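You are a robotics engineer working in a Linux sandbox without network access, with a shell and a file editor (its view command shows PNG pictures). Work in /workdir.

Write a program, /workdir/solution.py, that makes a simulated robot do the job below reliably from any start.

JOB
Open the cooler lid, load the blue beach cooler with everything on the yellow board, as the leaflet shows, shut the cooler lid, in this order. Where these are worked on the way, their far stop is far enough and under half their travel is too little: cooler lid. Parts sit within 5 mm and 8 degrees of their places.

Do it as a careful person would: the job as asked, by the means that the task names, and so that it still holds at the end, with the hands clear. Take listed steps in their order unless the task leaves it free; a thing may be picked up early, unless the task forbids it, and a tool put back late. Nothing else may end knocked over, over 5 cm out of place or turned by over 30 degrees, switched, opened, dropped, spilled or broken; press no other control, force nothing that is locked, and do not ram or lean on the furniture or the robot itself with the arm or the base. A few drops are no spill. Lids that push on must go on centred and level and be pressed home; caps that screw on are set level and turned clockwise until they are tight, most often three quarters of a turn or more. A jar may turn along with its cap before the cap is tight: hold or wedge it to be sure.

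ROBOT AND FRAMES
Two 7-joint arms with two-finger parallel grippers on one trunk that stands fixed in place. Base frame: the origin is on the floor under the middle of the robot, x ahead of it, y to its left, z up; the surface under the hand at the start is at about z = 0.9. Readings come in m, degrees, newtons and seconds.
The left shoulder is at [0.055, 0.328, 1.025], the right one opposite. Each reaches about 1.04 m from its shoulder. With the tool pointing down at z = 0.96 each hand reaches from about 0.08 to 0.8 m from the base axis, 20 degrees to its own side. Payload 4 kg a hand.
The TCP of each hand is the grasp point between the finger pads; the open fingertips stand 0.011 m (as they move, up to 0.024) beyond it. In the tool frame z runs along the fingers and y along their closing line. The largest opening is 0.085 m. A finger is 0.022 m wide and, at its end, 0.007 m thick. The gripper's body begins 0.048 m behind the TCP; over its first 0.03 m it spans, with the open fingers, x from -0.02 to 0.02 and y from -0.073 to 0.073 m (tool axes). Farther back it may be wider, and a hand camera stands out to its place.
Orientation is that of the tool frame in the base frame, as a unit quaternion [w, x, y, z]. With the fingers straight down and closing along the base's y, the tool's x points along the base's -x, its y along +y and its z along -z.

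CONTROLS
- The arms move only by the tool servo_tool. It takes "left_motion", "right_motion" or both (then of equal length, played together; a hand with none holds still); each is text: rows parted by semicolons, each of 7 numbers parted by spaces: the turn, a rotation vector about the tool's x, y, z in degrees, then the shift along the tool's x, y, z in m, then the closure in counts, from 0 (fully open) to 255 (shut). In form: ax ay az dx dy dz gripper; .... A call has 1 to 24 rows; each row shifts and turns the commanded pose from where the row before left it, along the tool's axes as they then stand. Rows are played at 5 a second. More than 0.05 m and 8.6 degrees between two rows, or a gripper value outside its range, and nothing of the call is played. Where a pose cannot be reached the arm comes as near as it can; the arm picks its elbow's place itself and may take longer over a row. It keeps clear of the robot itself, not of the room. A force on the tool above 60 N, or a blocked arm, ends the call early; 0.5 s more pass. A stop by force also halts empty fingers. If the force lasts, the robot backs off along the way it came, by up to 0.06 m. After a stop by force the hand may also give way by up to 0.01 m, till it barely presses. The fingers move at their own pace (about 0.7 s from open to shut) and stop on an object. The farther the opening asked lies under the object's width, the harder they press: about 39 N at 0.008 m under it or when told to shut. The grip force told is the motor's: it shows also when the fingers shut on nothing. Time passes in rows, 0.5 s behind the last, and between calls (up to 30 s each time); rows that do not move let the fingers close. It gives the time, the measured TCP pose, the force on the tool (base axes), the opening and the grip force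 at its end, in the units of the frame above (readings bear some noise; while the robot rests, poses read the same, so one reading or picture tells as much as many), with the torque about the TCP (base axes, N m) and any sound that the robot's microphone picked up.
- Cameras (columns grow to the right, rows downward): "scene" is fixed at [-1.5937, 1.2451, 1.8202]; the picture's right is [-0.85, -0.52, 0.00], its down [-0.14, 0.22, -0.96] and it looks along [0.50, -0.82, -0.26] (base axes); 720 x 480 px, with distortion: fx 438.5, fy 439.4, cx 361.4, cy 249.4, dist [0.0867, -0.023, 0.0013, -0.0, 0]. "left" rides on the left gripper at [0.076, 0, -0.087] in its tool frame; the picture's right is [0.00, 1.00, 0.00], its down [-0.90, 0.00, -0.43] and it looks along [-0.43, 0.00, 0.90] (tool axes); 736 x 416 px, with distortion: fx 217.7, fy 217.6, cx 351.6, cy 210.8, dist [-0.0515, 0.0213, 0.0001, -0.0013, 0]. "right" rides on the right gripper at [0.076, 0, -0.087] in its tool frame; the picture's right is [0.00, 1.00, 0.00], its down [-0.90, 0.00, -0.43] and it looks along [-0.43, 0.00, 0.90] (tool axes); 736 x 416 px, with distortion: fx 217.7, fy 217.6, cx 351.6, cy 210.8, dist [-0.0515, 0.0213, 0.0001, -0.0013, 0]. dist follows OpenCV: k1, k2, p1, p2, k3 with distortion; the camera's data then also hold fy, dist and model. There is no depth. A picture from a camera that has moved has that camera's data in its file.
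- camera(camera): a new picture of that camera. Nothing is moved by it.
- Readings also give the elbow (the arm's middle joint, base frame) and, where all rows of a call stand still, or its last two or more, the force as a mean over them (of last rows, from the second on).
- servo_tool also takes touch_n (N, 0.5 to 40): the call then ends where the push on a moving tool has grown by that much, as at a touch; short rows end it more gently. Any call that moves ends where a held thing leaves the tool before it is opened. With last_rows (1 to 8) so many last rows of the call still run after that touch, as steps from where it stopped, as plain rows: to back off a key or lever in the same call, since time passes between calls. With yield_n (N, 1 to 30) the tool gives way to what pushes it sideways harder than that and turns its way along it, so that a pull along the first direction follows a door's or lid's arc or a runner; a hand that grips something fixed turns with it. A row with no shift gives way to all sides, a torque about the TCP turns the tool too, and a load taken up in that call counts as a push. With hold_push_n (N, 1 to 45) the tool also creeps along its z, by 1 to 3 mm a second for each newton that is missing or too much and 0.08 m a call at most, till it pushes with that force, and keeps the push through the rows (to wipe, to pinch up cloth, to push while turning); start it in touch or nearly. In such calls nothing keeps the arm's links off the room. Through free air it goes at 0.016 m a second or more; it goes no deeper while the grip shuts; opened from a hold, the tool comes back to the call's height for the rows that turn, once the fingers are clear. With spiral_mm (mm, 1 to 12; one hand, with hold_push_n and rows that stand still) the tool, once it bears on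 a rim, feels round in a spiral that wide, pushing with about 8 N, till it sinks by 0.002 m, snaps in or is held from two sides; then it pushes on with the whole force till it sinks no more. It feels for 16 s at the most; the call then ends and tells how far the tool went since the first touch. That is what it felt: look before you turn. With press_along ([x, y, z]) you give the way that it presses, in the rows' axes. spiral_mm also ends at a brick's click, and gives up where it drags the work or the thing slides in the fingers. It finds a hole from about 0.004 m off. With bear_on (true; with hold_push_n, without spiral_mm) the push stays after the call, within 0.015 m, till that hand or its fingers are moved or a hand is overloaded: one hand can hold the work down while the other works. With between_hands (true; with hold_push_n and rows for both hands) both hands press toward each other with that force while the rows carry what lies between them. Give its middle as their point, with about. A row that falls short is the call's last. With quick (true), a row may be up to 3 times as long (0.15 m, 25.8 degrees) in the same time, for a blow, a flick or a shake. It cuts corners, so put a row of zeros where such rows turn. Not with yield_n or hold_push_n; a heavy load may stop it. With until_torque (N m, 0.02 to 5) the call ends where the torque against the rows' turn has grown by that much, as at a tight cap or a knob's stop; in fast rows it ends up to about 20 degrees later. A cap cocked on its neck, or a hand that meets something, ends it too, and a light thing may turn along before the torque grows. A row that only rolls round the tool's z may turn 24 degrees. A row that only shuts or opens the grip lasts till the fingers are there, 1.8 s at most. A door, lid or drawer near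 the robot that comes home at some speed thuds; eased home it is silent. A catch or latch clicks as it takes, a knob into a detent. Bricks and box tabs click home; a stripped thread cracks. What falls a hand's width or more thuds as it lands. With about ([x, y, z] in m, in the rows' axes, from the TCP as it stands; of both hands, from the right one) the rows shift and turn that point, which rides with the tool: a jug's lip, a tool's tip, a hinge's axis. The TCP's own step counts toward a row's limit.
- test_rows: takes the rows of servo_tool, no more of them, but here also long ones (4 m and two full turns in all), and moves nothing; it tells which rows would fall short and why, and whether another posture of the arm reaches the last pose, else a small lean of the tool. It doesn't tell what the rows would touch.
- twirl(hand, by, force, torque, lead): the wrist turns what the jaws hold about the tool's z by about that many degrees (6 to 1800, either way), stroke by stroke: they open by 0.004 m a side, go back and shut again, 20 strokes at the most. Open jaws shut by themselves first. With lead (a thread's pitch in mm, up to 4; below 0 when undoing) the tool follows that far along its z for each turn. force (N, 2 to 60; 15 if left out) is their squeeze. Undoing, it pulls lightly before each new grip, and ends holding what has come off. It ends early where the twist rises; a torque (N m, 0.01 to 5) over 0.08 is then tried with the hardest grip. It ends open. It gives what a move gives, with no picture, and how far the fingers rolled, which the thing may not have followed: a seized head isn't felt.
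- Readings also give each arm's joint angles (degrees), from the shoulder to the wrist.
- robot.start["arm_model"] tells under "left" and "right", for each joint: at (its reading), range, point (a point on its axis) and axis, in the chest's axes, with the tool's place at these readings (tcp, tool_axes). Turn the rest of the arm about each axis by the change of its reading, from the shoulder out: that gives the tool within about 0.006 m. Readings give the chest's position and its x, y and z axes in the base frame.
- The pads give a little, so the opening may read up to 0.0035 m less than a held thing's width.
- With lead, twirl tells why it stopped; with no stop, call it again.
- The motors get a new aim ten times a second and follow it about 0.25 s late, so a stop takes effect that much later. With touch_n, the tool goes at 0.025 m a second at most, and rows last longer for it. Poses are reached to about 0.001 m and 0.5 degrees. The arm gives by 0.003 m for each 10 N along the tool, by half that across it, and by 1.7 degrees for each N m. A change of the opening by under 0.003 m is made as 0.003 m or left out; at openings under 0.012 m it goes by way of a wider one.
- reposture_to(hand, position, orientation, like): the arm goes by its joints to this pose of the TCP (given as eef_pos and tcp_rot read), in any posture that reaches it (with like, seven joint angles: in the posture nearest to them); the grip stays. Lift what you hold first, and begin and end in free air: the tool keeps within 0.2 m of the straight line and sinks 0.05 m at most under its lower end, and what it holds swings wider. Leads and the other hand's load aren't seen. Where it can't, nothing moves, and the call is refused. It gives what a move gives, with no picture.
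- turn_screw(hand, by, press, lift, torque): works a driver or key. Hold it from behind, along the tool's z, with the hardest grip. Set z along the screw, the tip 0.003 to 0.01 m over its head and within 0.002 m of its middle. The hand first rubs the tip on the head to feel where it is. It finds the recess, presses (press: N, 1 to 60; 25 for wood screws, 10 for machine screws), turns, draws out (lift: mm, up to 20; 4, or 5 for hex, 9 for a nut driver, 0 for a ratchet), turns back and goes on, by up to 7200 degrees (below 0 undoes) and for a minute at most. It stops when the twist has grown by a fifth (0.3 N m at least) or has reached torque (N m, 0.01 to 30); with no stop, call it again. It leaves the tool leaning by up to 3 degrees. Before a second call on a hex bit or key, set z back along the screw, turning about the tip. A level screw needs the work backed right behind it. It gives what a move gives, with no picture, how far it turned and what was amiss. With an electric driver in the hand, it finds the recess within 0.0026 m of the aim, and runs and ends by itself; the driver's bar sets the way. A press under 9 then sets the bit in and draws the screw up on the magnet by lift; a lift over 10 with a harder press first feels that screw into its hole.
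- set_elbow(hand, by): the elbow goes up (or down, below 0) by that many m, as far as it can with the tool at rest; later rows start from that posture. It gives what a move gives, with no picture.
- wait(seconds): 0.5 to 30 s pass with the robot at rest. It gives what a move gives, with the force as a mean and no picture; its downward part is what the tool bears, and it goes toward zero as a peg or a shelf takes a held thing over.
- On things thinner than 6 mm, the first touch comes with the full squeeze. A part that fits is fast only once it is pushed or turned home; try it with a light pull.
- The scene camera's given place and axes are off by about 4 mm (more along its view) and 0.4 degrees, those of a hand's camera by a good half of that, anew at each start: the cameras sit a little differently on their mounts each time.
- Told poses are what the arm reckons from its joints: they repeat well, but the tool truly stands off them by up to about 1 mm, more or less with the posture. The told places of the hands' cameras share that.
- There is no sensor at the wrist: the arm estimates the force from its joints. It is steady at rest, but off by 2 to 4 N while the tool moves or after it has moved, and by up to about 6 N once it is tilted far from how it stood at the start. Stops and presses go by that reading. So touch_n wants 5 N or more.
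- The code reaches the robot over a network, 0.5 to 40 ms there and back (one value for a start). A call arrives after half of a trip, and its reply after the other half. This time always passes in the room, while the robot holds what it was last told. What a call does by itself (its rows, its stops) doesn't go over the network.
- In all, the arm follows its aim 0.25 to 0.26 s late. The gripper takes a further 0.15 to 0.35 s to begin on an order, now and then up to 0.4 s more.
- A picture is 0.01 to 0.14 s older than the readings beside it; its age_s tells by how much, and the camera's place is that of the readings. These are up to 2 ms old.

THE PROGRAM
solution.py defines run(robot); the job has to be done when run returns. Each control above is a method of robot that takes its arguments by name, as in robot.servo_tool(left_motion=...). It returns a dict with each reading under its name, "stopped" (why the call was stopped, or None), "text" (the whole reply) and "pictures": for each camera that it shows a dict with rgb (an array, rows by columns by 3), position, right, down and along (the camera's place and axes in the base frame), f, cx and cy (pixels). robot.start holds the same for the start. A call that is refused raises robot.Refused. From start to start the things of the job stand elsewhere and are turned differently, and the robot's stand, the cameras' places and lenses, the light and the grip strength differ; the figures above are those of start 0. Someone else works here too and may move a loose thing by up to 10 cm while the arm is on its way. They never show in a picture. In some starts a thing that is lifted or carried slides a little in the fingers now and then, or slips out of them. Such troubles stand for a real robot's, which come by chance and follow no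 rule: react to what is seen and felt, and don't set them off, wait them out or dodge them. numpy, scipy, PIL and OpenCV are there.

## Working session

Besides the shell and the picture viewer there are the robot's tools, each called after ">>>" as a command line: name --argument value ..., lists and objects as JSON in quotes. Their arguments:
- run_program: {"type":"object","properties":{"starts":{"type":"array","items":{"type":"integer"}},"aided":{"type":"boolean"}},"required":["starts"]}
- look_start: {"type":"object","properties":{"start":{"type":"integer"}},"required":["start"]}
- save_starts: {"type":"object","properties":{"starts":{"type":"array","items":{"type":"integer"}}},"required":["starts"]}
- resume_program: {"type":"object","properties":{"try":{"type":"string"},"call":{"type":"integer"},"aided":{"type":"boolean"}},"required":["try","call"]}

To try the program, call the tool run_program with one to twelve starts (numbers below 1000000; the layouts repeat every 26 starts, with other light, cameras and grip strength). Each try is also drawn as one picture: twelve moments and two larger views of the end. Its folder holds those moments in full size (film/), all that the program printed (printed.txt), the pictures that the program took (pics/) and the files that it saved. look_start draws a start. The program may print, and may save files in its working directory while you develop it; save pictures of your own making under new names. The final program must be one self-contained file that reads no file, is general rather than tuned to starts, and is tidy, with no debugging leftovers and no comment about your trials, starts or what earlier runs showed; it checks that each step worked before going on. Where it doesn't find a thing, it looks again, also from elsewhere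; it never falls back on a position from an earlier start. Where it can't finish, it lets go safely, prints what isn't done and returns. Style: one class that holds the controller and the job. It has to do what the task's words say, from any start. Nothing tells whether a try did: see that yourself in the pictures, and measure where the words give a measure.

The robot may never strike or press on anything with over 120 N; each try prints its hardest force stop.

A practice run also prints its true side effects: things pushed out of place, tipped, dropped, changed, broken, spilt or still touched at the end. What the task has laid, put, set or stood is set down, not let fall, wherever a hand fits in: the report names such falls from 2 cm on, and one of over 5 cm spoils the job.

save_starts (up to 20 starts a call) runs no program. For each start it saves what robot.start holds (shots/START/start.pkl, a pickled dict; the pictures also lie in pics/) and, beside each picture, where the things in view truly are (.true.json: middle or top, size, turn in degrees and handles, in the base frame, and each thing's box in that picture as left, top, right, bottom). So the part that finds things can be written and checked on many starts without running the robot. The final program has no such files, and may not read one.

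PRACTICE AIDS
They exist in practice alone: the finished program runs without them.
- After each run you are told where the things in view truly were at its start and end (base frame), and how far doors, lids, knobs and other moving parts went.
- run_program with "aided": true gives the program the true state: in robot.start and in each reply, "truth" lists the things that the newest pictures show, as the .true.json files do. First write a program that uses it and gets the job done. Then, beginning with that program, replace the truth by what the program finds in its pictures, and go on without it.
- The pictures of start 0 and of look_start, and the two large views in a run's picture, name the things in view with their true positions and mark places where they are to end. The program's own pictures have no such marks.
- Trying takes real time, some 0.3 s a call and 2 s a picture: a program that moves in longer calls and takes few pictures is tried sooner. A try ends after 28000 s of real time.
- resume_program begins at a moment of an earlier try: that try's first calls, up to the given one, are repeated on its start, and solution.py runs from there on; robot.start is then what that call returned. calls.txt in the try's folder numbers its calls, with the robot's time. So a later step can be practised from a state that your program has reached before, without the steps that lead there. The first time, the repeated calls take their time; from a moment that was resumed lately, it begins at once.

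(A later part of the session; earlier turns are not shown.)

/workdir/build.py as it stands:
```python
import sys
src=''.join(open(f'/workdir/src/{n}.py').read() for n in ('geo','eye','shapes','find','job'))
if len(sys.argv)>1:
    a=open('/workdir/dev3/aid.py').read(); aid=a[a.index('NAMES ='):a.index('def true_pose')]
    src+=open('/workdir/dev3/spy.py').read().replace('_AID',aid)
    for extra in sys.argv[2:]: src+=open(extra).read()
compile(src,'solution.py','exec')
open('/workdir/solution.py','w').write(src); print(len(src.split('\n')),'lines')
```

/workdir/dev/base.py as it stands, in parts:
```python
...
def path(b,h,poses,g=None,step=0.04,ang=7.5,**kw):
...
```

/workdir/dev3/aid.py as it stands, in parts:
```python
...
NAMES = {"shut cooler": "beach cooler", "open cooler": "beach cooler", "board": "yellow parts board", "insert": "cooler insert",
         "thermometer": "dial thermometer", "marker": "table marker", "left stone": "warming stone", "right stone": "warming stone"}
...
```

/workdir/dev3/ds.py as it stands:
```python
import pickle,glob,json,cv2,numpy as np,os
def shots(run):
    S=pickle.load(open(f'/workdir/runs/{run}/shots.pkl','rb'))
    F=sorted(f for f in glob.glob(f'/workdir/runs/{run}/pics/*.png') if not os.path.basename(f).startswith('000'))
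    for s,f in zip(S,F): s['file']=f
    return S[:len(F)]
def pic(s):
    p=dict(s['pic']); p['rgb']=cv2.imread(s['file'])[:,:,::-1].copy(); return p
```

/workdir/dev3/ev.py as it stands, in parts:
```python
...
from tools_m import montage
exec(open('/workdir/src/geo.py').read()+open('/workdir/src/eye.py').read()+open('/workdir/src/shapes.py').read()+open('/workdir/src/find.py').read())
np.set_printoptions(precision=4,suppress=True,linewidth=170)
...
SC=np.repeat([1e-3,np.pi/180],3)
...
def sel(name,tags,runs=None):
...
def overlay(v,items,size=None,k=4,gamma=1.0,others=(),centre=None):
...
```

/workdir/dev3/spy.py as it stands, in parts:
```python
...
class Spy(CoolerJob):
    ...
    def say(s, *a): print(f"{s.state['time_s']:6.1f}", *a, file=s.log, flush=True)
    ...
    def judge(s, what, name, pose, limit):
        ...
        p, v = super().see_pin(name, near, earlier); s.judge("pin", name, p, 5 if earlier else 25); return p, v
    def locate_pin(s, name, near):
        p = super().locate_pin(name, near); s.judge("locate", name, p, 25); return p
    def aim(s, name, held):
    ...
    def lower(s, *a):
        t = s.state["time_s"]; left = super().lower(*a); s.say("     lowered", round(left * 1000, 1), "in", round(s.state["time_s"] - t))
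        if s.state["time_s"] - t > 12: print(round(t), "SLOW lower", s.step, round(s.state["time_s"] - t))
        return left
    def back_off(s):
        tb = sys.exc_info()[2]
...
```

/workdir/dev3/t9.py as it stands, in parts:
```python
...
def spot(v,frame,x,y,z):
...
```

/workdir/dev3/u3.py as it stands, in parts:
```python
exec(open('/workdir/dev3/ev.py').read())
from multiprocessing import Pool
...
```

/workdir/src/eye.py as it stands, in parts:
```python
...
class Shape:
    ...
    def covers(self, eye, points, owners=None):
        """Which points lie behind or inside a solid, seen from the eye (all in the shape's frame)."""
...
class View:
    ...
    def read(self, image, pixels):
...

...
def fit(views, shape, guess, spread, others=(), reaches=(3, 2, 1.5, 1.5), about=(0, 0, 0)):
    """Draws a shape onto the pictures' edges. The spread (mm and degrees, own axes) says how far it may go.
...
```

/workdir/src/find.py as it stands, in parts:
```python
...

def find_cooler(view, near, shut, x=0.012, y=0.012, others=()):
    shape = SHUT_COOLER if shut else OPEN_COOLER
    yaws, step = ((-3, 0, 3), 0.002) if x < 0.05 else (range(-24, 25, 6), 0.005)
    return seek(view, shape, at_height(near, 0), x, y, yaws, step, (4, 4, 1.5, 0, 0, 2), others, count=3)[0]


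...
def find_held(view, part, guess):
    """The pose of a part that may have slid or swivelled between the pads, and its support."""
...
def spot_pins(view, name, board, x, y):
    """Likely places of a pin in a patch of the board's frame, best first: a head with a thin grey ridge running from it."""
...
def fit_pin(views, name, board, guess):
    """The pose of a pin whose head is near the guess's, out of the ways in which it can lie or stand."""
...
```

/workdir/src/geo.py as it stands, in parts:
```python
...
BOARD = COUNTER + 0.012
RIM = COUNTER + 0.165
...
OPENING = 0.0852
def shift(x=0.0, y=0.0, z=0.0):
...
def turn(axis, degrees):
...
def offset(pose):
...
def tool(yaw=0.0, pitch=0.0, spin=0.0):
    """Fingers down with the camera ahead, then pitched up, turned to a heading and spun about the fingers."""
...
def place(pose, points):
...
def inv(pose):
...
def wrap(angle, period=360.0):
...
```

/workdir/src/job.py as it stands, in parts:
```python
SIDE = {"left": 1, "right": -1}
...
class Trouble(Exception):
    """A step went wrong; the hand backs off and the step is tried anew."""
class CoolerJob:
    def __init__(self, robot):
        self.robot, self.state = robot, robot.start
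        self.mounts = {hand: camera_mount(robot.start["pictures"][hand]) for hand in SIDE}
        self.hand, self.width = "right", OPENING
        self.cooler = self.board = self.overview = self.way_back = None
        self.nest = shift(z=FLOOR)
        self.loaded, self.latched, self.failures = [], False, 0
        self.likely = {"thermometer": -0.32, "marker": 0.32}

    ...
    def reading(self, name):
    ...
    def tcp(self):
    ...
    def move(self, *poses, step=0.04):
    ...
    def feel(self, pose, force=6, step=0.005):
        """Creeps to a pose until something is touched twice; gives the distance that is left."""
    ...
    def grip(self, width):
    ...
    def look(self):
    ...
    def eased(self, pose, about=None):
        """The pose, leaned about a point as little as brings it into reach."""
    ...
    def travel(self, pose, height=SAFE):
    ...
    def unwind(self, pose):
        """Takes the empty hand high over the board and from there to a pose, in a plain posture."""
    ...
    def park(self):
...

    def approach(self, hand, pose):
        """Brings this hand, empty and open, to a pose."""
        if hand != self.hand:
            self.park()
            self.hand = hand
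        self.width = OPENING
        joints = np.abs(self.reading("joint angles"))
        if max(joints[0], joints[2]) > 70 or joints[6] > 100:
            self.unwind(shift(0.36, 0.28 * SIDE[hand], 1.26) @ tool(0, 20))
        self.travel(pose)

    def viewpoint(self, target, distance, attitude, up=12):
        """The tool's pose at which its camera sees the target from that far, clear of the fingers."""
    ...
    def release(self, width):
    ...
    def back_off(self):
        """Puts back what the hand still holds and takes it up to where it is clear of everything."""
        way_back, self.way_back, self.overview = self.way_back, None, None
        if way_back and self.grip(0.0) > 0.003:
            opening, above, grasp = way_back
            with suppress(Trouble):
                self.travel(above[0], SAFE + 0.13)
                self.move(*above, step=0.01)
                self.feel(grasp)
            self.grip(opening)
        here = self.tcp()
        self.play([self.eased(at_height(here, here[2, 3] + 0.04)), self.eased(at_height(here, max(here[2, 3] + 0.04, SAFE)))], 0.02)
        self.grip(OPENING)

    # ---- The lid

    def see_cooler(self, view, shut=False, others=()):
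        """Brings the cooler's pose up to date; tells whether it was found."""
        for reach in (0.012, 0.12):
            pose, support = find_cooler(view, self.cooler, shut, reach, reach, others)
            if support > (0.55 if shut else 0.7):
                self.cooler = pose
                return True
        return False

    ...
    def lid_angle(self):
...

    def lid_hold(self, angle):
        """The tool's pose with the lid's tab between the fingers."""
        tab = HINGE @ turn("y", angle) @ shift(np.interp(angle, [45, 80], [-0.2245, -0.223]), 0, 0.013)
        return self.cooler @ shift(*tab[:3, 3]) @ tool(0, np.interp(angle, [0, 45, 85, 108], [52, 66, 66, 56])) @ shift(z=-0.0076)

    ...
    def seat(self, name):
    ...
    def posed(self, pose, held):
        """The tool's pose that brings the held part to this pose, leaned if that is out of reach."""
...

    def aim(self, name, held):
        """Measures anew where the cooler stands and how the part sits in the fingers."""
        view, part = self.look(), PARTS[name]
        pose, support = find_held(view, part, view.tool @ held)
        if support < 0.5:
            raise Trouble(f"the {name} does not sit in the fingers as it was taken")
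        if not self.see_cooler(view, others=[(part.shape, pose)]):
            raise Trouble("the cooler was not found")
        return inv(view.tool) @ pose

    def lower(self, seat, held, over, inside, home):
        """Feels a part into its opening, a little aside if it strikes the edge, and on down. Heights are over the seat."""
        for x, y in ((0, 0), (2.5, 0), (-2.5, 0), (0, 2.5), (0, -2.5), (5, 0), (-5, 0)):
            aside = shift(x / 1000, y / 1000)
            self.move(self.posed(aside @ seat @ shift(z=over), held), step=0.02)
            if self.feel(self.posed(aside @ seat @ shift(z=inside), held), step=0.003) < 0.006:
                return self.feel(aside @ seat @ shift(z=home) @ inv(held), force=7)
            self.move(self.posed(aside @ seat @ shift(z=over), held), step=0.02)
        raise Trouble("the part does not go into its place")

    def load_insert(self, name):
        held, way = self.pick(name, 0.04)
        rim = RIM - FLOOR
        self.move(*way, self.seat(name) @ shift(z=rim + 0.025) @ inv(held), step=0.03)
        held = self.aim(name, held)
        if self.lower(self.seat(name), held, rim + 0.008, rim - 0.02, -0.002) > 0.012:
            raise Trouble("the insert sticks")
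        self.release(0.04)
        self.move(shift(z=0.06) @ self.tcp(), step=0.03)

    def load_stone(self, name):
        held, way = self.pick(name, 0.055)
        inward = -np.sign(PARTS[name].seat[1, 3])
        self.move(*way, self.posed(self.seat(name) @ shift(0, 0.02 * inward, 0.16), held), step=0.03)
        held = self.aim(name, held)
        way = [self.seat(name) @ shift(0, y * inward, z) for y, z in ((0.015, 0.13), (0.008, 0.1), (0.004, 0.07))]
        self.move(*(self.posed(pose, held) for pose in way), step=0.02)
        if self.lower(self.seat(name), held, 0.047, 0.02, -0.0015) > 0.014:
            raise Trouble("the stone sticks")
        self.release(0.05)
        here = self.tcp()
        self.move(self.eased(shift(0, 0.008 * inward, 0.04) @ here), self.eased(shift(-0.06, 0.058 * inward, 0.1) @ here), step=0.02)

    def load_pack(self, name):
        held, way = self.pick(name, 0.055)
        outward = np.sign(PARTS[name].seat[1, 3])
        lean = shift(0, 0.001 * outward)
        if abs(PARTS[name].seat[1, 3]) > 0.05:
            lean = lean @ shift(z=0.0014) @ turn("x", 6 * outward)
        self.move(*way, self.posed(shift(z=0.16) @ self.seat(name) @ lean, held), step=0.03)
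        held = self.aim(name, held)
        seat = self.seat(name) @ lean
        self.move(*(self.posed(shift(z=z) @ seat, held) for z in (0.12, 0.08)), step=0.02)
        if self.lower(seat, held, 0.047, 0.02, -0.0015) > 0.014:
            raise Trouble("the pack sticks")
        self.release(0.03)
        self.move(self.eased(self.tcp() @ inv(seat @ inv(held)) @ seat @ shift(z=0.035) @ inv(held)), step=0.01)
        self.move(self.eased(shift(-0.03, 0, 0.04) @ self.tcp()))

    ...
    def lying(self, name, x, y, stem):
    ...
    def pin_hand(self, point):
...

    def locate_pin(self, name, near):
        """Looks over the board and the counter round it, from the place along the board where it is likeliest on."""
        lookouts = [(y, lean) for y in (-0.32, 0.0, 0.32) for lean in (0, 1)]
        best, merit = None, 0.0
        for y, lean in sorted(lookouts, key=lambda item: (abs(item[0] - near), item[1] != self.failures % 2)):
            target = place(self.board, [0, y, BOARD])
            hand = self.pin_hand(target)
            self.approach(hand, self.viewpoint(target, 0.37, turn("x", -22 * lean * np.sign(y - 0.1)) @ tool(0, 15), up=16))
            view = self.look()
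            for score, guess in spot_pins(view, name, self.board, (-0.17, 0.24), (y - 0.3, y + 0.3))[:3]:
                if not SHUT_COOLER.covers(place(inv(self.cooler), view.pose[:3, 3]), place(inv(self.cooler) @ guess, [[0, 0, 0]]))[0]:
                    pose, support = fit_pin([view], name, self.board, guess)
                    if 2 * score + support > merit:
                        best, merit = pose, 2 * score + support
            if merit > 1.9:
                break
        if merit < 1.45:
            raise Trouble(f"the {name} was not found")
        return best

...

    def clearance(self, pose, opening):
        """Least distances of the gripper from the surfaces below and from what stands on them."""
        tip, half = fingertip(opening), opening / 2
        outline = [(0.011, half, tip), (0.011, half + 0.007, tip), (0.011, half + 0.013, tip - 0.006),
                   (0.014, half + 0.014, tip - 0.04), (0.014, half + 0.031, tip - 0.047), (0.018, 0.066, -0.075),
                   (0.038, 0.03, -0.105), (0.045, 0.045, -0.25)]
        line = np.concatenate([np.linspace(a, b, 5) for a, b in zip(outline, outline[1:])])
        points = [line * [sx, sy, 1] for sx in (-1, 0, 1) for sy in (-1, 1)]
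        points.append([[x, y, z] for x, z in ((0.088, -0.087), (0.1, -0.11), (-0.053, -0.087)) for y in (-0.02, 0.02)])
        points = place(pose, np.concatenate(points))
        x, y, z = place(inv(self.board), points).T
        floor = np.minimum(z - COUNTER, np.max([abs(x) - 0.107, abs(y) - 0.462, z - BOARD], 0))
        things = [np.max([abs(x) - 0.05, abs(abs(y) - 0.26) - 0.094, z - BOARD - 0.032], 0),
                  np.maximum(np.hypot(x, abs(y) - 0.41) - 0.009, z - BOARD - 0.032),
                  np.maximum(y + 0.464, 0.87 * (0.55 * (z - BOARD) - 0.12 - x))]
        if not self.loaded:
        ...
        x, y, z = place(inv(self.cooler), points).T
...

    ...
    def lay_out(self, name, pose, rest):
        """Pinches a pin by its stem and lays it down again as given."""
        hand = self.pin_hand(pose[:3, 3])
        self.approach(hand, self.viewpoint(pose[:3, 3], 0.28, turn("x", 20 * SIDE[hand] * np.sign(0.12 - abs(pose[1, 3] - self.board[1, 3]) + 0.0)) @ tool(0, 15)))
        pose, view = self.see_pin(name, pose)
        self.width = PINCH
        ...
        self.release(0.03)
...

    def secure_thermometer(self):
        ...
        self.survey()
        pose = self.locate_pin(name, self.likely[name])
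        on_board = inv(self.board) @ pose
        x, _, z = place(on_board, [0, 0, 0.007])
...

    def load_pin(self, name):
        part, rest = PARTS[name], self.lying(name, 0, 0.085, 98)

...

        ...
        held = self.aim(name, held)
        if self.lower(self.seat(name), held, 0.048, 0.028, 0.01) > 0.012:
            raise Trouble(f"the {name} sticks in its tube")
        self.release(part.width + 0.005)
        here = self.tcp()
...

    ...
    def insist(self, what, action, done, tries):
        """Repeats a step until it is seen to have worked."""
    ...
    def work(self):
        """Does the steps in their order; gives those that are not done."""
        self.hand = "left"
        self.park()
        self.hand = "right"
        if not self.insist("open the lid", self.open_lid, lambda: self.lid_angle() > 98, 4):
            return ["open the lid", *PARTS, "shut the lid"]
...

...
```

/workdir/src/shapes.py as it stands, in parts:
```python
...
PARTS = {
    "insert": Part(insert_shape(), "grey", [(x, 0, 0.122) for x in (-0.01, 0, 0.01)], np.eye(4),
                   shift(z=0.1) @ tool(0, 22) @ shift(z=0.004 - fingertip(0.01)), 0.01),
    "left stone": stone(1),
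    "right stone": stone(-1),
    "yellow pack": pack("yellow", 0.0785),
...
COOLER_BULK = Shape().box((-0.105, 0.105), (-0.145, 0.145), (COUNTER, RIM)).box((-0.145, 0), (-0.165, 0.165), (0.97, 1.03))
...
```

```bash
cd /workdir && python3 - <<'E'
p='src/job.py'; s=open(p).read()
def rep(a,b):
    global s
    assert s.count(a)==1,(s.count(a),a)
    s=s.replace(a,b)
def between(a,b,new):
    global s
    i=s.index(a); j=s.index(b,i); s=s[:i]+new+s[j:]
rep('self.hand, self.width = "right", OPENING','self.hand, self.width = "left", OPENING')
rep('''        self.hand = "left"
        self.park()
        self.hand = "right"
        if not self.insist("open the lid", self.open_lid, lambda: self.lid_angle() > 98, 4):''','''        if not self.insist("open the lid", self.open_lid, self.is_open, 4):''')
rep('''        self.width = OPENING
        joints = np.abs(self.reading("joint angles"))
        if max(joints[0], joints[2]) > 70 or joints[6] > 100:
            self.unwind(shift(0.36, 0.28 * SIDE[hand], 1.26) @ tool(0, 20))
        self.travel(pose)
''','''        self.limber()
        self.travel(pose)
''')
rep('''    def approach(self, hand, pose):''','''    def limber(self):
        """Opens the hand, and unwinds the arm if its joints have wandered far."""
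        self.width, joints = OPENING, np.abs(self.reading("joint angles"))
        if max(joints[0], joints[2]) > 70 or joints[6] > 100:
            self.unwind(shift(0.36, 0.28 * SIDE[self.hand], 1.26) @ tool(0, 20))

    def approach(self, hand, pose):''')
rep('''        self.grip(OPENING)

    # ---- The lid''','''        self.grip(OPENING)
        self.limber()

    # ---- The lid''')
rep('''    def see_cooler(self, view, shut=False, others=()):''','''    def see_cooler(self, view, shut=False):''')
rep('find_cooler(view, self.cooler, shut, reach, reach, others)','find_cooler(view, self.cooler, shut, reach, reach)')
rep('''    def lid_hold(self, angle):''','''    def look_inside(self):
        self.width = OPENING
        self.travel(self.eased(self.cooler @ shift(-0.065, 0, RIM + 0.11) @ tool(0, 25), self.cooler @ shift(z=RIM)))
        view = self.look()
        if not self.see_cooler(view):
            raise Trouble("the open cooler was not found")
        return view

    def is_open(self):
        return self.lid_angle() > 98 and self.look_inside() is not None

    def lid_hold(self, angle):''')
between('    def aim(self, name, held):','    def load_insert','''    def aim(self, name, held):
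        """Measures anew how the part sits in the fingers."""
        view = self.look()
        pose, support = find_held(view, PARTS[name], view.tool @ held)
        if support < 0.5:
            raise Trouble(f"the {name} does not sit in the fingers as it was taken")
        return inv(view.tool) @ pose

    def lower(self, seat, held, over, inside, home):
        """Feels a part into its opening, a little aside if it strikes the edge, and on down. Heights are over the seat."""
        for x, y in ((0, 0), (0, 2.5), (0, -2.5), (2.5, 0), (-2.5, 0), (0, 5), (0, -5), (5, 0), (-5, 0)):
            aimed = shift(x / 1000, y / 1000) @ seat
            self.move(self.posed(aimed @ shift(z=over), held), step=0.02)
            if (self.feel(self.posed(aimed @ shift(z=inside), held), step=0.003) < 0.004
                    and self.feel(aimed @ shift(z=home) @ inv(held), force=7) < 0.013):
                return
            self.move(self.posed(aimed @ shift(z=over), held), step=0.02)
        raise Trouble("the part does not go into its place")

''')
rep('''        if self.lower(self.seat(name), held, rim + 0.008, rim - 0.02, -0.002) > 0.012:
            raise Trouble("the insert sticks")
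''','''        self.lower(self.seat(name), held, rim + 0.008, rim - 0.025, -0.002)
''')
rep('''        if self.lower(self.seat(name), held, 0.047, 0.02, -0.0015) > 0.014:
            raise Trouble("the stone sticks")
''','''        self.lower(self.seat(name), held, 0.047, 0.02, -0.0015)
''')
rep('''        if self.lower(seat, held, 0.047, 0.02, -0.0015) > 0.014:
            raise Trouble("the pack sticks")
        self.release(0.03)
        self.move(self.eased(self.tcp() @ inv(seat @ inv(held)) @ seat @ shift(z=0.035) @ inv(held)), step=0.01)
''','''        self.lower(seat, held, 0.047, 0.02, -0.0015)
        self.release(0.03)
        self.move(self.eased(shift(*0.035 * seat[:3, 2]) @ self.tcp()), step=0.01)
''')
rep('''        if self.lower(self.seat(name), held, 0.048, 0.028, 0.01) > 0.012:
            raise Trouble(f"the {name} sticks in its tube")
''','''        self.lower(self.seat(name), held, 0.048, 0.028, 0.01)
''')
rep('''        self.width = OPENING
        self.travel(self.eased(self.cooler @ shift(-0.065, 0, RIM + 0.11) @ tool(0, 25), self.cooler @ shift(z=RIM)))
        view, part = self.look(), PARTS[name]
        if not self.see_cooler(view):
            raise Trouble("the cooler was not found")
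''','''        view, part = self.look_inside(), PARTS[name]
''')
between('    def locate_pin(','    def clearance','''    def locate_pin(self, name, xs=(-0.17, 0.24), ys=(-0.49, 0.6)):
        """Looks over a patch of the board and the counter round it, first where the pin is likeliest."""
        lookouts = [(y, lean) for y in (-0.32, 0.0, 0.32) if ys[0] < y < ys[1] for lean in (0, 22 if y < 0.1 else -22)]
        lookouts.sort(key=lambda item: (abs(item[0] - self.likely[name]), bool(item[1]) != self.failures % 2))
        best, merit = None, 0.0
        for y, lean in lookouts:
            target = place(self.board, [0, y, BOARD])
            self.approach(self.pin_hand(target), self.viewpoint(target, 0.37, turn("x", lean) @ tool(0, 15), up=16))
            view = self.look()
            spots = spot_pins(view, name, self.board, xs, np.clip([y - 0.3, y + 0.3], *ys))
            eye = place(inv(self.cooler), view.pose[:3, 3])
            spots = [spot for spot in spots if not COOLER_BULK.covers(eye, place(inv(self.cooler) @ spot[1], [[0, 0, 0]]))[0]]
            for score, guess in spots[:3]:
                pose, support = fit_pin([view], name, self.board, guess)
                if 2 * score + support > merit:
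                    best, merit = pose, 2 * score + support
            if merit > 1.9:
                break
        return best if merit > 1.5 else None

    def see_pin(self, name, near, earlier=None):
        """The pin's pose by a new picture, alone or together with an earlier one."""
        view = self.look()
        if earlier is None:
            x, y, _ = place(inv(self.board), near[:3, 3])
            spots = spot_pins(view, name, self.board, (x - 0.09, x + 0.09), (y - 0.09, y + 0.09))
            guesses = [near] + [guess for _, guess in spots[:1]]
            pose, support = max((fit_pin([view], name, self.board, guess) for guess in guesses), key=lambda item: item[1])
        else:
            pose, support = fit_pin([earlier, view], name, self.board, near)
            support = min(support, fit([view], PARTS[name].shape, pose, (1, 1, 1, 1, 1, 1))[1])
        if support < 0.43:
            raise Trouble(f"the {name} is no longer where it was")
        return pose, view

''')
rep('''        hand = self.pin_hand(pose[:3, 3])
        self.approach(hand, self.viewpoint(pose[:3, 3], 0.28, turn("x", 20 * SIDE[hand] * np.sign(0.12 - abs(pose[1, 3] - self.board[1, 3]) + 0.0)) @ tool(0, 15)))
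''','''        lean = 20 if pose[1, 3] < self.board[1, 3] + 0.15 else -20
        self.approach(self.pin_hand(pose[:3, 3]), self.viewpoint(pose[:3, 3], 0.28, turn("x", lean) @ tool(0, 15)))
''')
between('        pose = self.locate_pin(name, self.likely[name])\n        on_board','    def load_pin','''        pose = self.locate_pin(name, (-0.15, -0.05), (-0.49, -0.16))
        if pose is not None:
            on_board = inv(self.board) @ pose
            x, _, z = place(on_board, [0, 0, 0.007])
            if z > BOARD + 0.011 and x + 0.105 < 0.018 * abs(on_board[1, 2]):
                self.lay_out(name, pose, self.lying(name, -0.06, -0.295, 180))

''')
rep('''        pose = self.locate_pin(name, self.likely[name])
''','''        pose = self.locate_pin(name)
        if pose is None:
            raise Trouble(f"the {name} was not found")
''')
open(p,'w').write(s)
p='src/find.py'; s=open(p).read()
rep('def find_cooler(view, near, shut, x=0.012, y=0.012, others=()):','def find_cooler(view, near, shut, x, y):')
rep('(4, 4, 1.5, 0, 0, 2), others, count=3)','(4, 4, 1.5, 0, 0, 2), count=3)')
open(p,'w').write(s)
p='dev3/spy.py'; s=open(p).read()
rep('''    def locate_pin(s, name, near):
        p = super().locate_pin(name, near); s.judge("locate", name, p, 25); return p''','''    def locate_pin(s, name, *a):
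        p = super().locate_pin(name, *a)
        if p is not None: s.judge("locate", name, p, 25)
        else: s.say("     locate none")
        return p''')
rep('left = super().lower(*a); s.say("     lowered", round(left * 1000, 1), "in"','super().lower(*a); s.say("     lowered in"')
rep('''        return left
''','')
open(p,'w').write(s)
E
python3 build.py spy; grep -n "turn(\"x\", lean\|turn(\"x\", 0.4" src/job.py; python3 - <<'E'
exec(open('/workdir/src/geo.py').read())
print((turn("x",20)@tool(0,15))[:3,2])
E
```

```text
1227 lines
303:        self.approach(hand, self.viewpoint(place(pose, [0, 0, 0.06]), 0.27, turn("x", 0.4 * azimuth) @ tool(0, 20)))
398:        poses = [self.seat(name) @ turn("x", lean) for lean in leans]
419:            self.approach(self.pin_hand(target), self.viewpoint(target, 0.37, turn("x", lean) @ tool(0, 15), up=16))
499:        self.approach(self.pin_hand(pose[:3, 3]), self.viewpoint(pose[:3, 3], 0.28, turn("x", lean) @ tool(0, 15)))
[ 0.25881905  0.33036609 -0.90767337]
```

```bash
cd /workdir && python3 - <<'E'
p='src/job.py'; s=open(p).read()
def rep(a,b):
    global s
    assert s.count(a)==1,(s.count(a),a)
    s=s.replace(a,b)
rep("(0, 22 if y < 0.1 else -22)","(0, -22 if y else 22)")
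rep("lean = 20 if pose[1, 3] < self.board[1, 3] + 0.15 else -20","lean = 20 if abs(pose[1, 3] - self.board[1, 3]) < 0.15 else -20")
open(p,'w').write(s)
E
python3 build.py spy
```

```text
1227 lines
```

>>> run_program --starts '[0,1,2,16]' --aided true

```text
start 0: the program ran to its end; ended at 536 s after 318 calls; force stops 0; side effects: none; picture: runs/021_start0/film.png
truly, at the start (base frame, m): cooler lid middle [0.603, -0.255, 1.078], turned to -0.0 degrees (shut 0.0, open 108.0); cooler insert middle [0.35, -0.246, 0.973], turned 170.0 degrees; warming stone middle [0.34, -0.01, 0.965], turned -90.0 degrees; warming stone middle [0.34, -0.37, 0.965], turned -90.0 degrees; yellow tortilla pack middle [0.34, -0.445, 0.965], turned -90.0 degrees; blue tortilla pack middle [0.34, 0.145, 0.965], turned -90.0 degrees; red tortilla pack middle [0.34, -0.525, 0.965], turned -90.0 degrees; green tortilla pack middle [0.34, 0.065, 0.965], turned -90.0 degrees; dial thermometer middle [0.258, -0.612, 0.928], turned -63.0 degrees; table marker middle [0.438, 0.163, 0.922], turned 99.0 degrees; cooler handle middle [0.507, -0.255, 1.0], turned to 112.0 degrees (shut 112.0, open 0.0); dial middle [0.54, 0.29, 0.948], turned to 0.0 degrees (shut 0.0, open 355.0); yellow parts board middle [0.34, -0.19, 0.922], turned -90.0 degrees; kitchen timer middle [0.54, 0.29, 0.917], turned -100.0 degrees; beach cooler middle [0.605, -0.255, 0.982], turned -90.0 degrees; middle drawer middle [0.369, -0.368, 0.754], slid to 0.0 (shut 0.0, open 0.38)
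truly, at the end (base frame, m): cooler lid middle [0.606, -0.255, 1.078], turned to -0.0 degrees (shut 0.0, open 108.0); table marker middle [0.56, -0.255, 1.009], turned 89.0 degrees
truly, parts that move: cooler lid turns from 0 (shut) to 108 (open) degrees: -0 at the start, -0 to 108 on the way, -0 at the end; cooler handle turns from 112 (shut) to 0 (open) degrees: 112 at the start, 112 to 112 on the way, 112 at the end; dial turns from 0 (shut) to 355 (open) degrees: 0 at the start, 0 to 0 on the way, 0 at the end; middle drawer slides from 0 (shut) to 380 (open) mm: 0 at the start, 0 to 0 on the way, 0 at the end; press lever turns from 0 (shut) to 183 (open) degrees: 183 at the start, 183 to 183 on the way, 183 at the end; right drawer slides from 0 (shut) to 380 (open) mm: 0 at the start, 0 to 0 on the way, 0 at the end; left drawer slides from 0 (shut) to 380 (open) mm: 0 at the start, 0 to 0 on the way, 0 at the end; kitchen scale tare button slides from 0 (shut) to 2 (open) mm: -0 at the start, -0 to -0 on the way, -0 at the end
left stone: the part slipped out of the fingers
   at 130 shot 14 load_stone>pick>take>move>play>play
444 SLOW lower marker 38
The cooler is loaded and shut.
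536

start 1: the program ran to its end; ended at 444 s after 259 calls; force stops 0; side effects: none; picture: runs/021_start1/film.png
truly, at the start (base frame, m): cooler lid middle [0.603, -0.205, 1.078], turned to -0.0 degrees (shut 0.0, open 108.0); cooler insert middle [0.337, -0.118, 0.973], turned -90.0 degrees; warming stone middle [0.337, 0.062, 0.965], turned -90.0 degrees; warming stone middle [0.336, -0.298, 0.965], turned -90.0 degrees; yellow tortilla pack middle [0.336, -0.373, 0.965], turned -90.0 degrees; blue tortilla pack middle [0.338, 0.217, 0.965], turned -90.0 degrees; red tortilla pack middle [0.336, -0.453, 0.965], turned -90.0 degrees; green tortilla pack middle [0.338, 0.137, 0.965], turned -90.0 degrees; dial thermometer middle [0.426, -0.515, 0.928], turned -116.0 degrees; table marker middle [0.368, 0.264, 0.918], turned 95.0 degrees; cooler handle middle [0.507, -0.205, 1.0], turned to 112.0 degrees (shut 112.0, open 0.0); dial middle [0.54, 0.34, 0.948], turned to 0.0 degrees (shut 0.0, open 355.0); kitchen timer middle [0.54, 0.34, 0.917], turned -100.0 degrees; beach cooler middle [0.605, -0.205, 0.982], turned -90.0 degrees; yellow parts board middle [0.337, -0.118, 0.922], turned -90.0 degrees; press lever middle [0.659, -0.459, 0.939], turned to 183.0 degrees (shut 0.0, open 183.0)
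truly, at the end (base frame, m): cooler lid middle [0.606, -0.207, 1.078], turned to -0.0 degrees (shut 0.0, open 108.0); table marker middle [0.56, -0.207, 1.009], turned 89.0 degrees; cooler leaflet middle [0.324, -0.825, 1.033], turned -88.0 degrees
truly, parts that move: cooler lid turns from 0 (shut) to 108 (open) degrees: -0 at the start, -0 to 108 on the way, -0 at the end; cooler handle turns from 112 (shut) to 0 (open) degrees: 112 at the start, 112 to 112 on the way, 112 at the end; dial turns from 0 (shut) to 355 (open) degrees: 0 at the start, 0 to 0 on the way, 0 at the end; press lever turns from 0 (shut) to 183 (open) degrees: 183 at the start, 183 to 183 on the way, 183 at the end; middle drawer slides from 0 (shut) to 380 (open) mm: 0 at the start, 0 to 0 on the way, 0 at the end; left drawer slides from 0 (shut) to 380 (open) mm: 0 at the start, 0 to 0 on the way, 0 at the end; right drawer slides from 0 (shut) to 380 (open) mm: 0 at the start, 0 to 0 on the way, 0 at the end; kitchen scale tare button slides from 0 (shut) to 2 (open) mm: -0 at the start, -0 to -0 on the way, -0 at the end
53 OFF locate thermometer [-128.  228.   -0.] 0
143 OFF held right stone [ 0.  1. -4.] 0
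The cooler is loaded and shut.
444

start 2: the program ran to its end; ended at 559 s after 312 calls; force stops 0; side effects: none; picture: runs/021_start2/film.png
truly, at the start (base frame, m): cooler lid middle [0.603, -0.105, 1.078], turned to -0.0 degrees (shut 0.0, open 108.0); cooler insert middle [0.333, -0.017, 0.973], turned -91.0 degrees; warming stone middle [0.335, 0.163, 0.965], turned -91.0 degrees; warming stone middle [0.331, -0.197, 0.965], turned -91.0 degrees; yellow tortilla pack middle [0.33, -0.272, 0.965], turned -91.0 degrees; blue tortilla pack middle [0.337, 0.318, 0.965], turned -91.0 degrees; red tortilla pack middle [0.329, -0.352, 0.965], turned -91.0 degrees; green tortilla pack middle [0.336, 0.238, 0.965], turned -91.0 degrees; dial thermometer middle [0.385, -0.404, 0.928], turned 98.0 degrees; table marker middle [0.317, 0.385, 0.918], turned 13.0 degrees; dial middle [0.54, 0.44, 0.948], turned to 0.0 degrees (shut 0.0, open 355.0); kitchen timer middle [0.54, 0.44, 0.917], turned -100.0 degrees; cooler handle middle [0.507, -0.105, 1.0], turned to 112.0 degrees (shut 112.0, open 0.0); tortilla middle [0.565, 0.2, 0.906], its own corners [[0.618, 0.155, 0.906], [0.61, 0.253, 0.906], [0.511, 0.245, 0.906], [0.52, 0.146, 0.906]], 100% lying open; white plate middle [0.565, 0.2, 0.91], turned -90.0 degrees; press lever middle [0.659, -0.359, 0.939], turned to 183.0 degrees (shut 0.0, open 183.0)
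truly, at the end (base frame, m): cooler lid middle [0.617, -0.101, 1.078], turned to -0.0 degrees (shut 0.0, open 108.0); table marker middle [0.571, -0.101, 1.009], turned 90.0 degrees; cooler leaflet middle [0.371, -0.712, 1.033], turned -99.0 degrees; dial middle [0.54, 0.44, 0.948], turned to 0.0 degrees (shut 0.0, open 355.0)
truly, parts that move: cooler lid turns from 0 (shut) to 108 (open) degrees: -0 at the start, -0 to 108 on the way, -0 at the end; dial turns from 0 (shut) to 355 (open) degrees: 0 at the start, 0 to 0 on the way, 0 at the end; cooler handle turns from 112 (shut) to 0 (open) degrees: 112 at the start, 112 to 112 on the way, 112 at the end; press lever turns from 0 (shut) to 183 (open) degrees: 183 at the start, 183 to 183 on the way, 183 at the end; middle drawer slides from 0 (shut) to 380 (open) mm: 0 at the start, 0 to 0 on the way, 0 at the end; left drawer slides from 0 (shut) to 380 (open) mm: 0 at the start, 0 to 0 on the way, 0 at the end; right drawer slides from 0 (shut) to 380 (open) mm: 0 at the start, 0 to 0 on the way, 0 at the end
70 OFF locate thermometer [-92. 199.  -0.] 0
marker: the fingers did not close on the part
   at 430 shot 47 load_pin>take
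495 SLOW lower marker 22
The cooler is loaded and shut.
559

start 16: the program ran to its end; ended at 483 s after 277 calls; force stops 0; side effects: none; picture: runs/021_start16/film.png
truly, at the start (base frame, m): cooler lid middle [0.603, -0.205, 1.078], turned to -0.0 degrees (shut 0.0, open 108.0); cooler insert middle [0.307, -0.138, 0.973], turned 106.0 degrees; warming stone middle [0.328, 0.027, 0.965], turned -90.0 degrees; warming stone middle [0.33, -0.333, 0.965], turned -90.0 degrees; yellow tortilla pack middle [0.33, -0.408, 0.965], turned -90.0 degrees; blue tortilla pack middle [0.327, 0.182, 0.965], turned -90.0 degrees; red tortilla pack middle [0.331, -0.488, 0.965], turned -90.0 degrees; green tortilla pack middle [0.328, 0.102, 0.965], turned -90.0 degrees; dial thermometer middle [0.425, -0.4, 0.928], turned -30.0 degrees; table marker middle [0.242, 0.108, 0.918], turned 153.0 degrees; cooler handle middle [0.507, -0.205, 1.0], turned to 112.0 degrees (shut 112.0, open 0.0); dial middle [0.54, 0.34, 0.948], turned to 0.0 degrees (shut 0.0, open 355.0); kitchen timer middle [0.54, 0.34, 0.917], turned -100.0 degrees; yellow parts board middle [0.329, -0.153, 0.922], turned -90.0 degrees; beach cooler middle [0.605, -0.205, 0.982], turned -90.0 degrees; press lever middle [0.659, -0.459, 0.939], turned to 183.0 degrees (shut 0.0, open 183.0)
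truly, at the end (base frame, m): cooler lid middle [0.62, -0.203, 1.078], turned to -0.0 degrees (shut 0.0, open 108.0); table marker middle [0.577, -0.201, 1.009], turned 90.0 degrees
truly, parts that move: cooler lid turns from 0 (shut) to 108 (open) degrees: -0 at the start, -0 to 108 on the way, -0 at the end; cooler handle turns from 112 (shut) to 0 (open) degrees: 112 at the start, 112 to 112 on the way, 112 at the end; dial turns from 0 (shut) to 355 (open) degrees: 0 at the start, 0 to 0 on the way, 0 at the end; press lever turns from 0 (shut) to 183 (open) degrees: 183 at the start, 183 to 183 on the way, 183 at the end; middle drawer slides from 0 (shut) to 380 (open) mm: 0 at the start, 0 to 0 on the way, 0 at the end; left drawer slides from 0 (shut) to 380 (open) mm: 0 at the start, 0 to 0 on the way, 0 at the end
56 OFF locate thermometer [-150.   89.   -0.] 0
140 OFF held right stone [-1. -1.  7.] 0
405 SLOW lower marker 23
The cooler is loaded and shut.
482
```

```bash
cd /workdir && cat > dev3/chk.py <<'E'
exec(open('/workdir/dev3/ev.py').read())
import re
for d in sorted(glob.glob(f'/workdir/runs/{sys.argv[1]}_start*'),key=lambda d:int(d.split('start')[1])):
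    run=os.path.basename(d)
    try: S=shots(run)
    except Exception as e: print(run,'no shots'); continue
    L=[s for s in S if 'look_inside' in s['tag']]
    if not L: print(run,'none'); continue
    s=L[-1]; ins=[t for t in s['truth'] if t['name']=='cooler insert']
    if not ins: print(run,'no insert'); continue
    I=shift(*ins[0]['centre'][:2])@turn('z',wrap(ins[0]['yaw']+90,180)); out=[]
    for n,p in PARTS.items():
        c=[t for t in s['truth'] if t['name']==NAMES.get(n,n.replace(' pack',' tortilla pack'))]
        if not c: out.append(n[:3]+'?'); continue
        t=min(c,key=lambda t:np.linalg.norm(place(inv(I),t['centre'])[:2]-p.seat[:2,3]))
        e=(place(inv(I),t['centre'])-[*p.seat[:2,3],0])*1000
        out.append(f"{n[:3]}({e[0]:.0f},{e[1]:.0f},{e[2]:.0f}|{t.get('tilt',0)},{wrap(t['yaw']-ins[0]['yaw'],180):.0f})")
    print(run[4:],*out)
E
python3 dev3/chk.py 021; for s in 0 2 16; do grep -n "LOOK.*marker aim" -B4 -A16 runs/021_start$s/log.txt | cut -c1-150; echo; done
```

```text
start0 ins(0,0,979|0,0) lef(0,-0,991|0,0) rig(2,1,991|0,0) yel(2,1,991|0,0) blu(2,-0,991|0,0) gre(2,-1,991|0,0) red(2,1,991|0,0) the(1,0,1002|0,-56) mar(-0,0,1009|0,-1)
start1 ins(0,0,979|0,0) lef(1,-1,991|0,0) rig(0,0,991|0,0) yel(2,0,991|0,-1) blu(-1,-1,991|0,0) gre(-1,-0,991|0,-1) red(0,1,991|0,0) the(0,0,1002|0,-19) mar(-1,1,1009|2,-1)
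start2 ins(0,0,979|0,0) lef(1,-0,991|0,0) rig(1,-1,991|0,-1) yel(2,1,991|0,0) blu(3,-1,991|0,0) gre(0,-1,991|0,0) red(-0,0,991|0,0) the(-0,1,1002|0,20) mar(1,0,1009|2,1)
start16 ins(0,0,979|0,0) lef(3,1,991|0,-1) rig(1,1,991|0,-1) yel(2,1,991|0,0) blu(2,-0,991|0,0) gre(1,0,991|0,-1) red(-1,2,991|0,0) the(0,0,1002|2,11) mar(-0,1,1009|2,0)
309- 435.6 feel take r [ 0.348 -0.134  0.933] e [-0.5 -0.1 -0.4] F [-1.9, -3.7, 0.0] w 0.046 J [118 -67 108 129  -7  33 104] 
310- 437.3 grip take r [ 0.348 -0.134  0.932] e [0.5 0.2 0.5] F [-1.6, -3.4, 0.5] w 0.03 J [118 -67 108 129  -7  33 104] 
311- 438.4 move take r [ 0.348 -0.134  0.963] e [ 0.  -0.1  0.4] F [-2.0, -5.0, -0.2] w 0.03 J [116 -63 103 128  -9  36 101] 
312- 443.7 move load_pin r [ 0.55  -0.255  1.169] e [-0.2  0.6  0. ] F [0.1, -2.3, -1.7] w 0.03 J [132 -28  86  82  44  81 138] 
313: 443.7   LOOK 53 marker aim<aim
314- 443.7      held marker [0.564, -0.254, 1.132] 91.0 0 err [-0.7 -1.   0.9] 4
315- 443.7      slide [-1.1 -0.1  0.5 -0.   4.2 -0. ]
316- 445.1 move lower r [ 0.549 -0.255  1.094] e [0.1 0.6 0.3] F [0.7, -2.1, -2.0] w 0.03 J [127 -29  85  99  50  65 129] 
317- 446.8 feel lower r [ 0.549 -0.255  1.074] e [ 0.2  0.8 11. ] F [1.3, -3.0, 0.5] w 0.03 J [127 -29  86 100  51  64 127] stopped in row 6 (right ha
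318- 447.9 feel lower r [ 0.549 -0.255  1.074] e [ 0.   0.6 11. ] F [0.8, -2.0, 0.3] w 0.03 J [127 -29  86 101  51  64 127] stopped in row 3 (right ha
319- 448.6 move lower r [ 0.549 -0.255  1.094] e [0.1 0.1 0.1] F [1.3, -1.3, -0.1] w 0.03 J [127 -29  86  99  50  66 129] 
320- 449.3 move lower r [ 0.549 -0.253  1.094] e [ 0.2 -0.6 -0.2] F [1.9, -1.6, -0.4] w 0.03 J [128 -29  86  99  50  66 128] 
321- 450.8 feel lower r [ 0.549 -0.253  1.074] e [ 0.1 -0.6 11.2] F [-0.5, -3.0, 0.4] w 0.03 J [127 -29  86 101  51  64 128] stopped in row 5 (right h
322- 451.9 feel lower r [ 0.549 -0.253  1.074] e [ 0.1 -0.1 10.9] F [0.5, -2.8, -1.4] w 0.03 J [127 -29  86 101  52  64 127] stopped in row 3 (right h
323- 452.6 move lower r [ 0.549 -0.253  1.094] e [-0.4  0.7  0.1] F [0.6, -1.7, -2.2] w 0.03 J [128 -29  86  99  50  66 128] 
324- 453.4 move lower r [ 0.549 -0.258  1.094] e [-0.1 -0.4 -0.7] F [0.5, -2.1, -1.6] w 0.03 J [126 -29  85  99  50  66 129] 
325- 454.9 feel lower r [ 0.549 -0.258  1.074] e [-0.2 -0.1 11.2] F [-0.1, -3.2, 0.2] w 0.03 J [127 -30  86 100  51  65 128] stopped in row 5 (right h
326- 456.0 feel lower r [ 0.549 -0.258  1.074] e [-0.2 -0.3 11.2] F [-0.3, -2.9, 0.3] w 0.03 J [127 -30  86 100  51  65 128] stopped in row 3 (right h
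327- 456.7 move lower r [ 0.549 -0.258  1.094] e [-0.4 -0.  -0.5] F [0.0, -1.5, -1.4] w 0.03 J [126 -29  85 100  51  65 128] 
328- 457.4 move lower r [ 0.551 -0.255  1.094] e [0.5 0.3 0.6] F [0.1, -2.3, -2.1] w 0.03 J [128 -29  86  99  51  66 128] 
329- 459.1 feel lower r [ 0.551 -0.255  1.074] e [ 0.4  0.1 11.3] F [-0.3, -2.9, -1.2] w 0.03 J [127 -30  86 100  52  65 128] stopped in row 6 (right 

318- 487.1 feel take r [0.34  0.038 0.933] e [ 0.7 -0.1 -0.1] F [1.6, 0.3, 1.7] w 0.0465 J [-29  68 -74 128 -48   3 130] 
319- 488.4 grip take r [0.34  0.038 0.932] e [-0.4  0.   0.1] F [2.2, -0.1, 2.1] w 0.03 J [-29  68 -74 128 -48   3 130] 
320- 489.7 move take r [0.34  0.038 0.963] e [ 0.  -0.1  0.6] F [2.5, 1.1, 0.7] w 0.03 J [-30  61 -75 128 -49   8 126] 
321- 495.2 move load_pin r [ 0.56  -0.101  1.169] e [-0.4  0.1 -0.8] F [-0.7, -1.5, -1.9] w 0.03 J [ -1  26 -58  66  41  83 128] 
322: 495.2   LOOK 54 marker aim<aim
323- 495.2      held marker [0.575, -0.101, 1.131] 89.0 0 err [-0.7  0.1  0. ] 3
324- 495.2      slide [-0.4 -0.  -0.   0.1  2.9 -0. ]
325- 496.6 move lower r [ 0.559 -0.101  1.095] e [ 0.2 -0.2  1.1] F [-0.2, -1.1, -0.7] w 0.03 J [ -4  26 -57  83  44  68 120] 
326- 498.4 feel lower r [ 0.559 -0.101  1.075] e [-0.6  0.5 10.1] F [-1.8, -2.4, 0.6] w 0.03 J [ -4  26 -56  84  45  67 120] stopped in row 7 (right h
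327- 499.6 feel lower r [ 0.559 -0.101  1.075] e [-0.5  0.2 10.2] F [-2.3, -2.6, 1.7] w 0.03 J [ -4  26 -56  84  45  67 120] stopped in row 3 (right h
328- 500.3 move lower r [ 0.559 -0.101  1.095] e [ 0.7 -0.9 -0.3] F [-0.7, -2.4, -1.1] w 0.03 J [ -3  26 -56  82  45  69 120] 
329- 501.1 move lower r [ 0.559 -0.098  1.095] e [ 0.3  0.9 -0.2] F [-0.7, -2.1, 0.0] w 0.03 J [ -3  26 -56  83  45  68 120] 
330- 502.9 feel lower r [ 0.559 -0.098  1.075] e [-0.3 -0.1 10.9] F [-1.8, -1.0, 2.3] w 0.03 J [ -3  26 -56  84  45  67 119] stopped in row 6 (right h
331- 504.0 feel lower r [ 0.559 -0.098  1.075] e [-0.4  0.  10.5] F [-1.0, -1.5, 0.3] w 0.03 J [ -3  26 -56  84  45  67 119] stopped in row 3 (right h
332- 504.7 move lower r [ 0.559 -0.098  1.095] e [ 0.3 -0.1 -0.8] F [0.1, -0.8, -0.9] w 0.03 J [ -3  26 -56  83  44  68 120] 
333- 505.4 move lower r [ 0.559 -0.103  1.095] e [-0.5  0.4  0.5] F [0.4, -0.1, -1.4] w 0.03 J [ -4  25 -56  83  44  68 121] 
334- 507.1 feel lower r [ 0.559 -0.103  1.075] e [-0.2  0.8 11.1] F [0.2, -1.6, 0.4] w 0.03 J [ -4  25 -56  84  44  67 120] stopped in row 6 (right ha
335- 508.3 feel lower r [ 0.559 -0.103  1.075] e [ 0.3  0.3 11.2] F [0.1, -1.7, 1.0] w 0.03 J [ -4  25 -56  85  45  66 120] stopped in row 3 (right ha
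336- 509.1 move lower r [ 0.559 -0.103  1.095] e [ 0.4 -0.1 -0. ] F [-0.3, -1.6, -0.8] w 0.03 J [ -4  25 -56  83  44  68 121] 
337- 509.8 move lower r [ 0.562 -0.101  1.095] e [-0.9 -0.1 -0.2] F [-1.1, -2.3, -0.5] w 0.03 J [ -3  26 -56  82  44  69 121] 
338- 511.4 feel lower r [ 0.562 -0.101  1.075] e [-0.2  0.1 11.6] F [-0.1, -1.2, 1.6] w 0.03 J [ -3  26 -55  84  44  67 120] stopped in row 6 (right h

279- 396.8 feel take r [ 0.335 -0.095  0.933] e [0.1 0.6 0.9] F [2.9, 0.3, 2.6] w 0.0459 J [125 -64 110 132 -18  26 113] 
280- 398.4 grip take r [ 0.335 -0.095  0.934] e [ 0.2 -0.2 -0.5] F [2.6, 0.1, 3.3] w 0.03 J [125 -64 110 132 -18  26 113] 
281- 399.5 move take r [ 0.335 -0.095  0.963] e [-0.3 -0.3 -0. ] F [1.6, -0.1, 1.9] w 0.03 J [123 -59 106 132 -21  30 111] 
282- 404.9 move load_pin r [ 0.566 -0.201  1.168] e [-0.6  0.2  0.6] F [0.0, 0.7, 0.4] w 0.03 J [147 -27  97  77  44  82 135] 
283: 404.9   LOOK 49 marker aim<aim
284- 404.9      held marker [0.581, -0.202, 1.132] 90.0 0 err [-1.6  0.9  0.2] 4
285- 404.9      slide [-1.3 -0.1  0.3 -0.   3.6 -0. ]
286- 406.4 move lower r [ 0.566 -0.201  1.093] e [-0.4 -0.3  0.1] F [1.6, 0.2, 0.0] w 0.03 J [143 -27  98  94  49  66 126] 
287- 408.0 feel lower r [ 0.566 -0.201  1.073] e [-0.3 -0.4 11.6] F [1.0, 0.6, 1.8] w 0.03 J [143 -27  98  95  50  65 125] stopped in row 5 (right han
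288- 409.1 feel lower r [ 0.566 -0.201  1.073] e [-0.7 -0.1 11.5] F [1.3, 0.8, 1.3] w 0.03 J [143 -27  98  95  50  65 124] stopped in row 3 (right han
289- 410.0 move lower r [ 0.566 -0.201  1.093] e [ 0.8 -0.6  0.1] F [1.2, 0.8, 0.8] w 0.03 J [142 -28  97  94  49  66 126] 
290- 410.7 move lower r [ 0.566 -0.199  1.093] e [-0.3  0.6  0.4] F [0.9, 0.2, 0.0] w 0.03 J [143 -27  98  94  50  66 125] 
291- 412.4 feel lower r [ 0.566 -0.199  1.073] e [-0.8  0.7 11.6] F [0.3, -0.1, 0.7] w 0.03 J [143 -28  98  95  50  65 124] stopped in row 6 (right ha
292- 413.4 feel lower r [ 0.566 -0.199  1.073] e [-0.7  0.5 11.6] F [0.6, -0.9, 1.5] w 0.03 J [143 -28  98  95  50  65 124] stopped in row 3 (right ha
293- 414.1 move lower r [ 0.566 -0.199  1.093] e [ 0.5 -0.3 -0.6] F [1.9, 0.4, -0.8] w 0.03 J [143 -28  98  93  50  66 125] 
294- 414.8 move lower r [ 0.566 -0.204  1.093] e [ 0.2 -0.   0.1] F [1.6, 0.9, 0.4] w 0.03 J [142 -28  97  94  50  66 126] 
295- 416.6 feel lower r [ 0.566 -0.204  1.073] e [-0.2  0.3 11.6] F [1.1, 0.9, 0.7] w 0.03 J [142 -28  97  95  51  65 124] stopped in row 6 (right han
296- 417.6 feel lower r [ 0.566 -0.204  1.073] e [-0.5  0.2 11.5] F [1.3, 0.2, 1.3] w 0.03 J [142 -28  97  95  51  65 124] stopped in row 3 (right han
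297- 418.4 move lower r [ 0.566 -0.204  1.093] e [ 0.1 -0.4  0.3] F [1.1, 0.2, 0.3] w 0.03 J [142 -28  96  94  50  66 126] 
298- 419.1 move lower r [ 0.568 -0.201  1.093] e [ 0.3 -0.3 -0.2] F [1.4, 0.7, 0.4] w 0.03 J [143 -28  97  93  50  67 125] 
299- 420.7 feel lower r [ 0.568 -0.201  1.073] e [-0.5  0.4 11.6] F [0.4, 0.0, 1.2] w 0.03 J [143 -28  98  95  51  66 124] stopped in row 5 (right han
```

```bash
cd /workdir && cat > dev3/u4.py <<'E'
exec(open('/workdir/dev3/ev.py').read())
ims=[]
for run in ('021_start0','021_start1','021_start2','021_start16'):
    for name in ('thermometer','marker'):
        s=[s for s in sel(name,['aim*'],[run])][-1]; v=view(s); part=PARTS[name]
        held=inv(part.hold); held[1,3]=0
        p,su=find_held(v,part,v.tool@held)
        t=[t for t in s['truth'] if name in t['name']][0]
        print(run,name,round(su,2),(offset(inv(v.tool@held)@p)/SC).round(1),t['tilt'])
        ims.append(overlay(v,[(part.shape,p)],size=(90,110),k=4))
cv2.imwrite('v/a.png',np.vstack([np.hstack(ims[0::2]),np.hstack(ims[1::2])]))
E
python3 dev3/u4.py
```

```text
021_start0 thermometer 0.85 [ 0.4 -0.1 -3.3 -0.   0.4 -0. ] 0
021_start0 marker 0.87 [-0.3 -0.1  0.4 -0.1  4.2  0. ] 0
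021_start1 thermometer 0.83 [ 1.5 -0.2 -0.4 -0.1  0.  -0. ] 1
021_start1 marker 0.86 [ 1.6 -0.1 -0.2  0.   2.7 -0. ] 0
021_start2 thermometer 0.85 [ 1.7 -0.1 -1.2 -0.  -0.4 -0. ] 0
021_start2 marker 0.85 [-0.1  0.  -0.3  0.   2.9 -0. ] 0
021_start16 thermometer 0.85 [-0.   0.  -0.2  0.1  1.2  0. ] 1
021_start16 marker 0.86 [-1.4 -0.   1.2  0.   2.1 -0. ] 0
```

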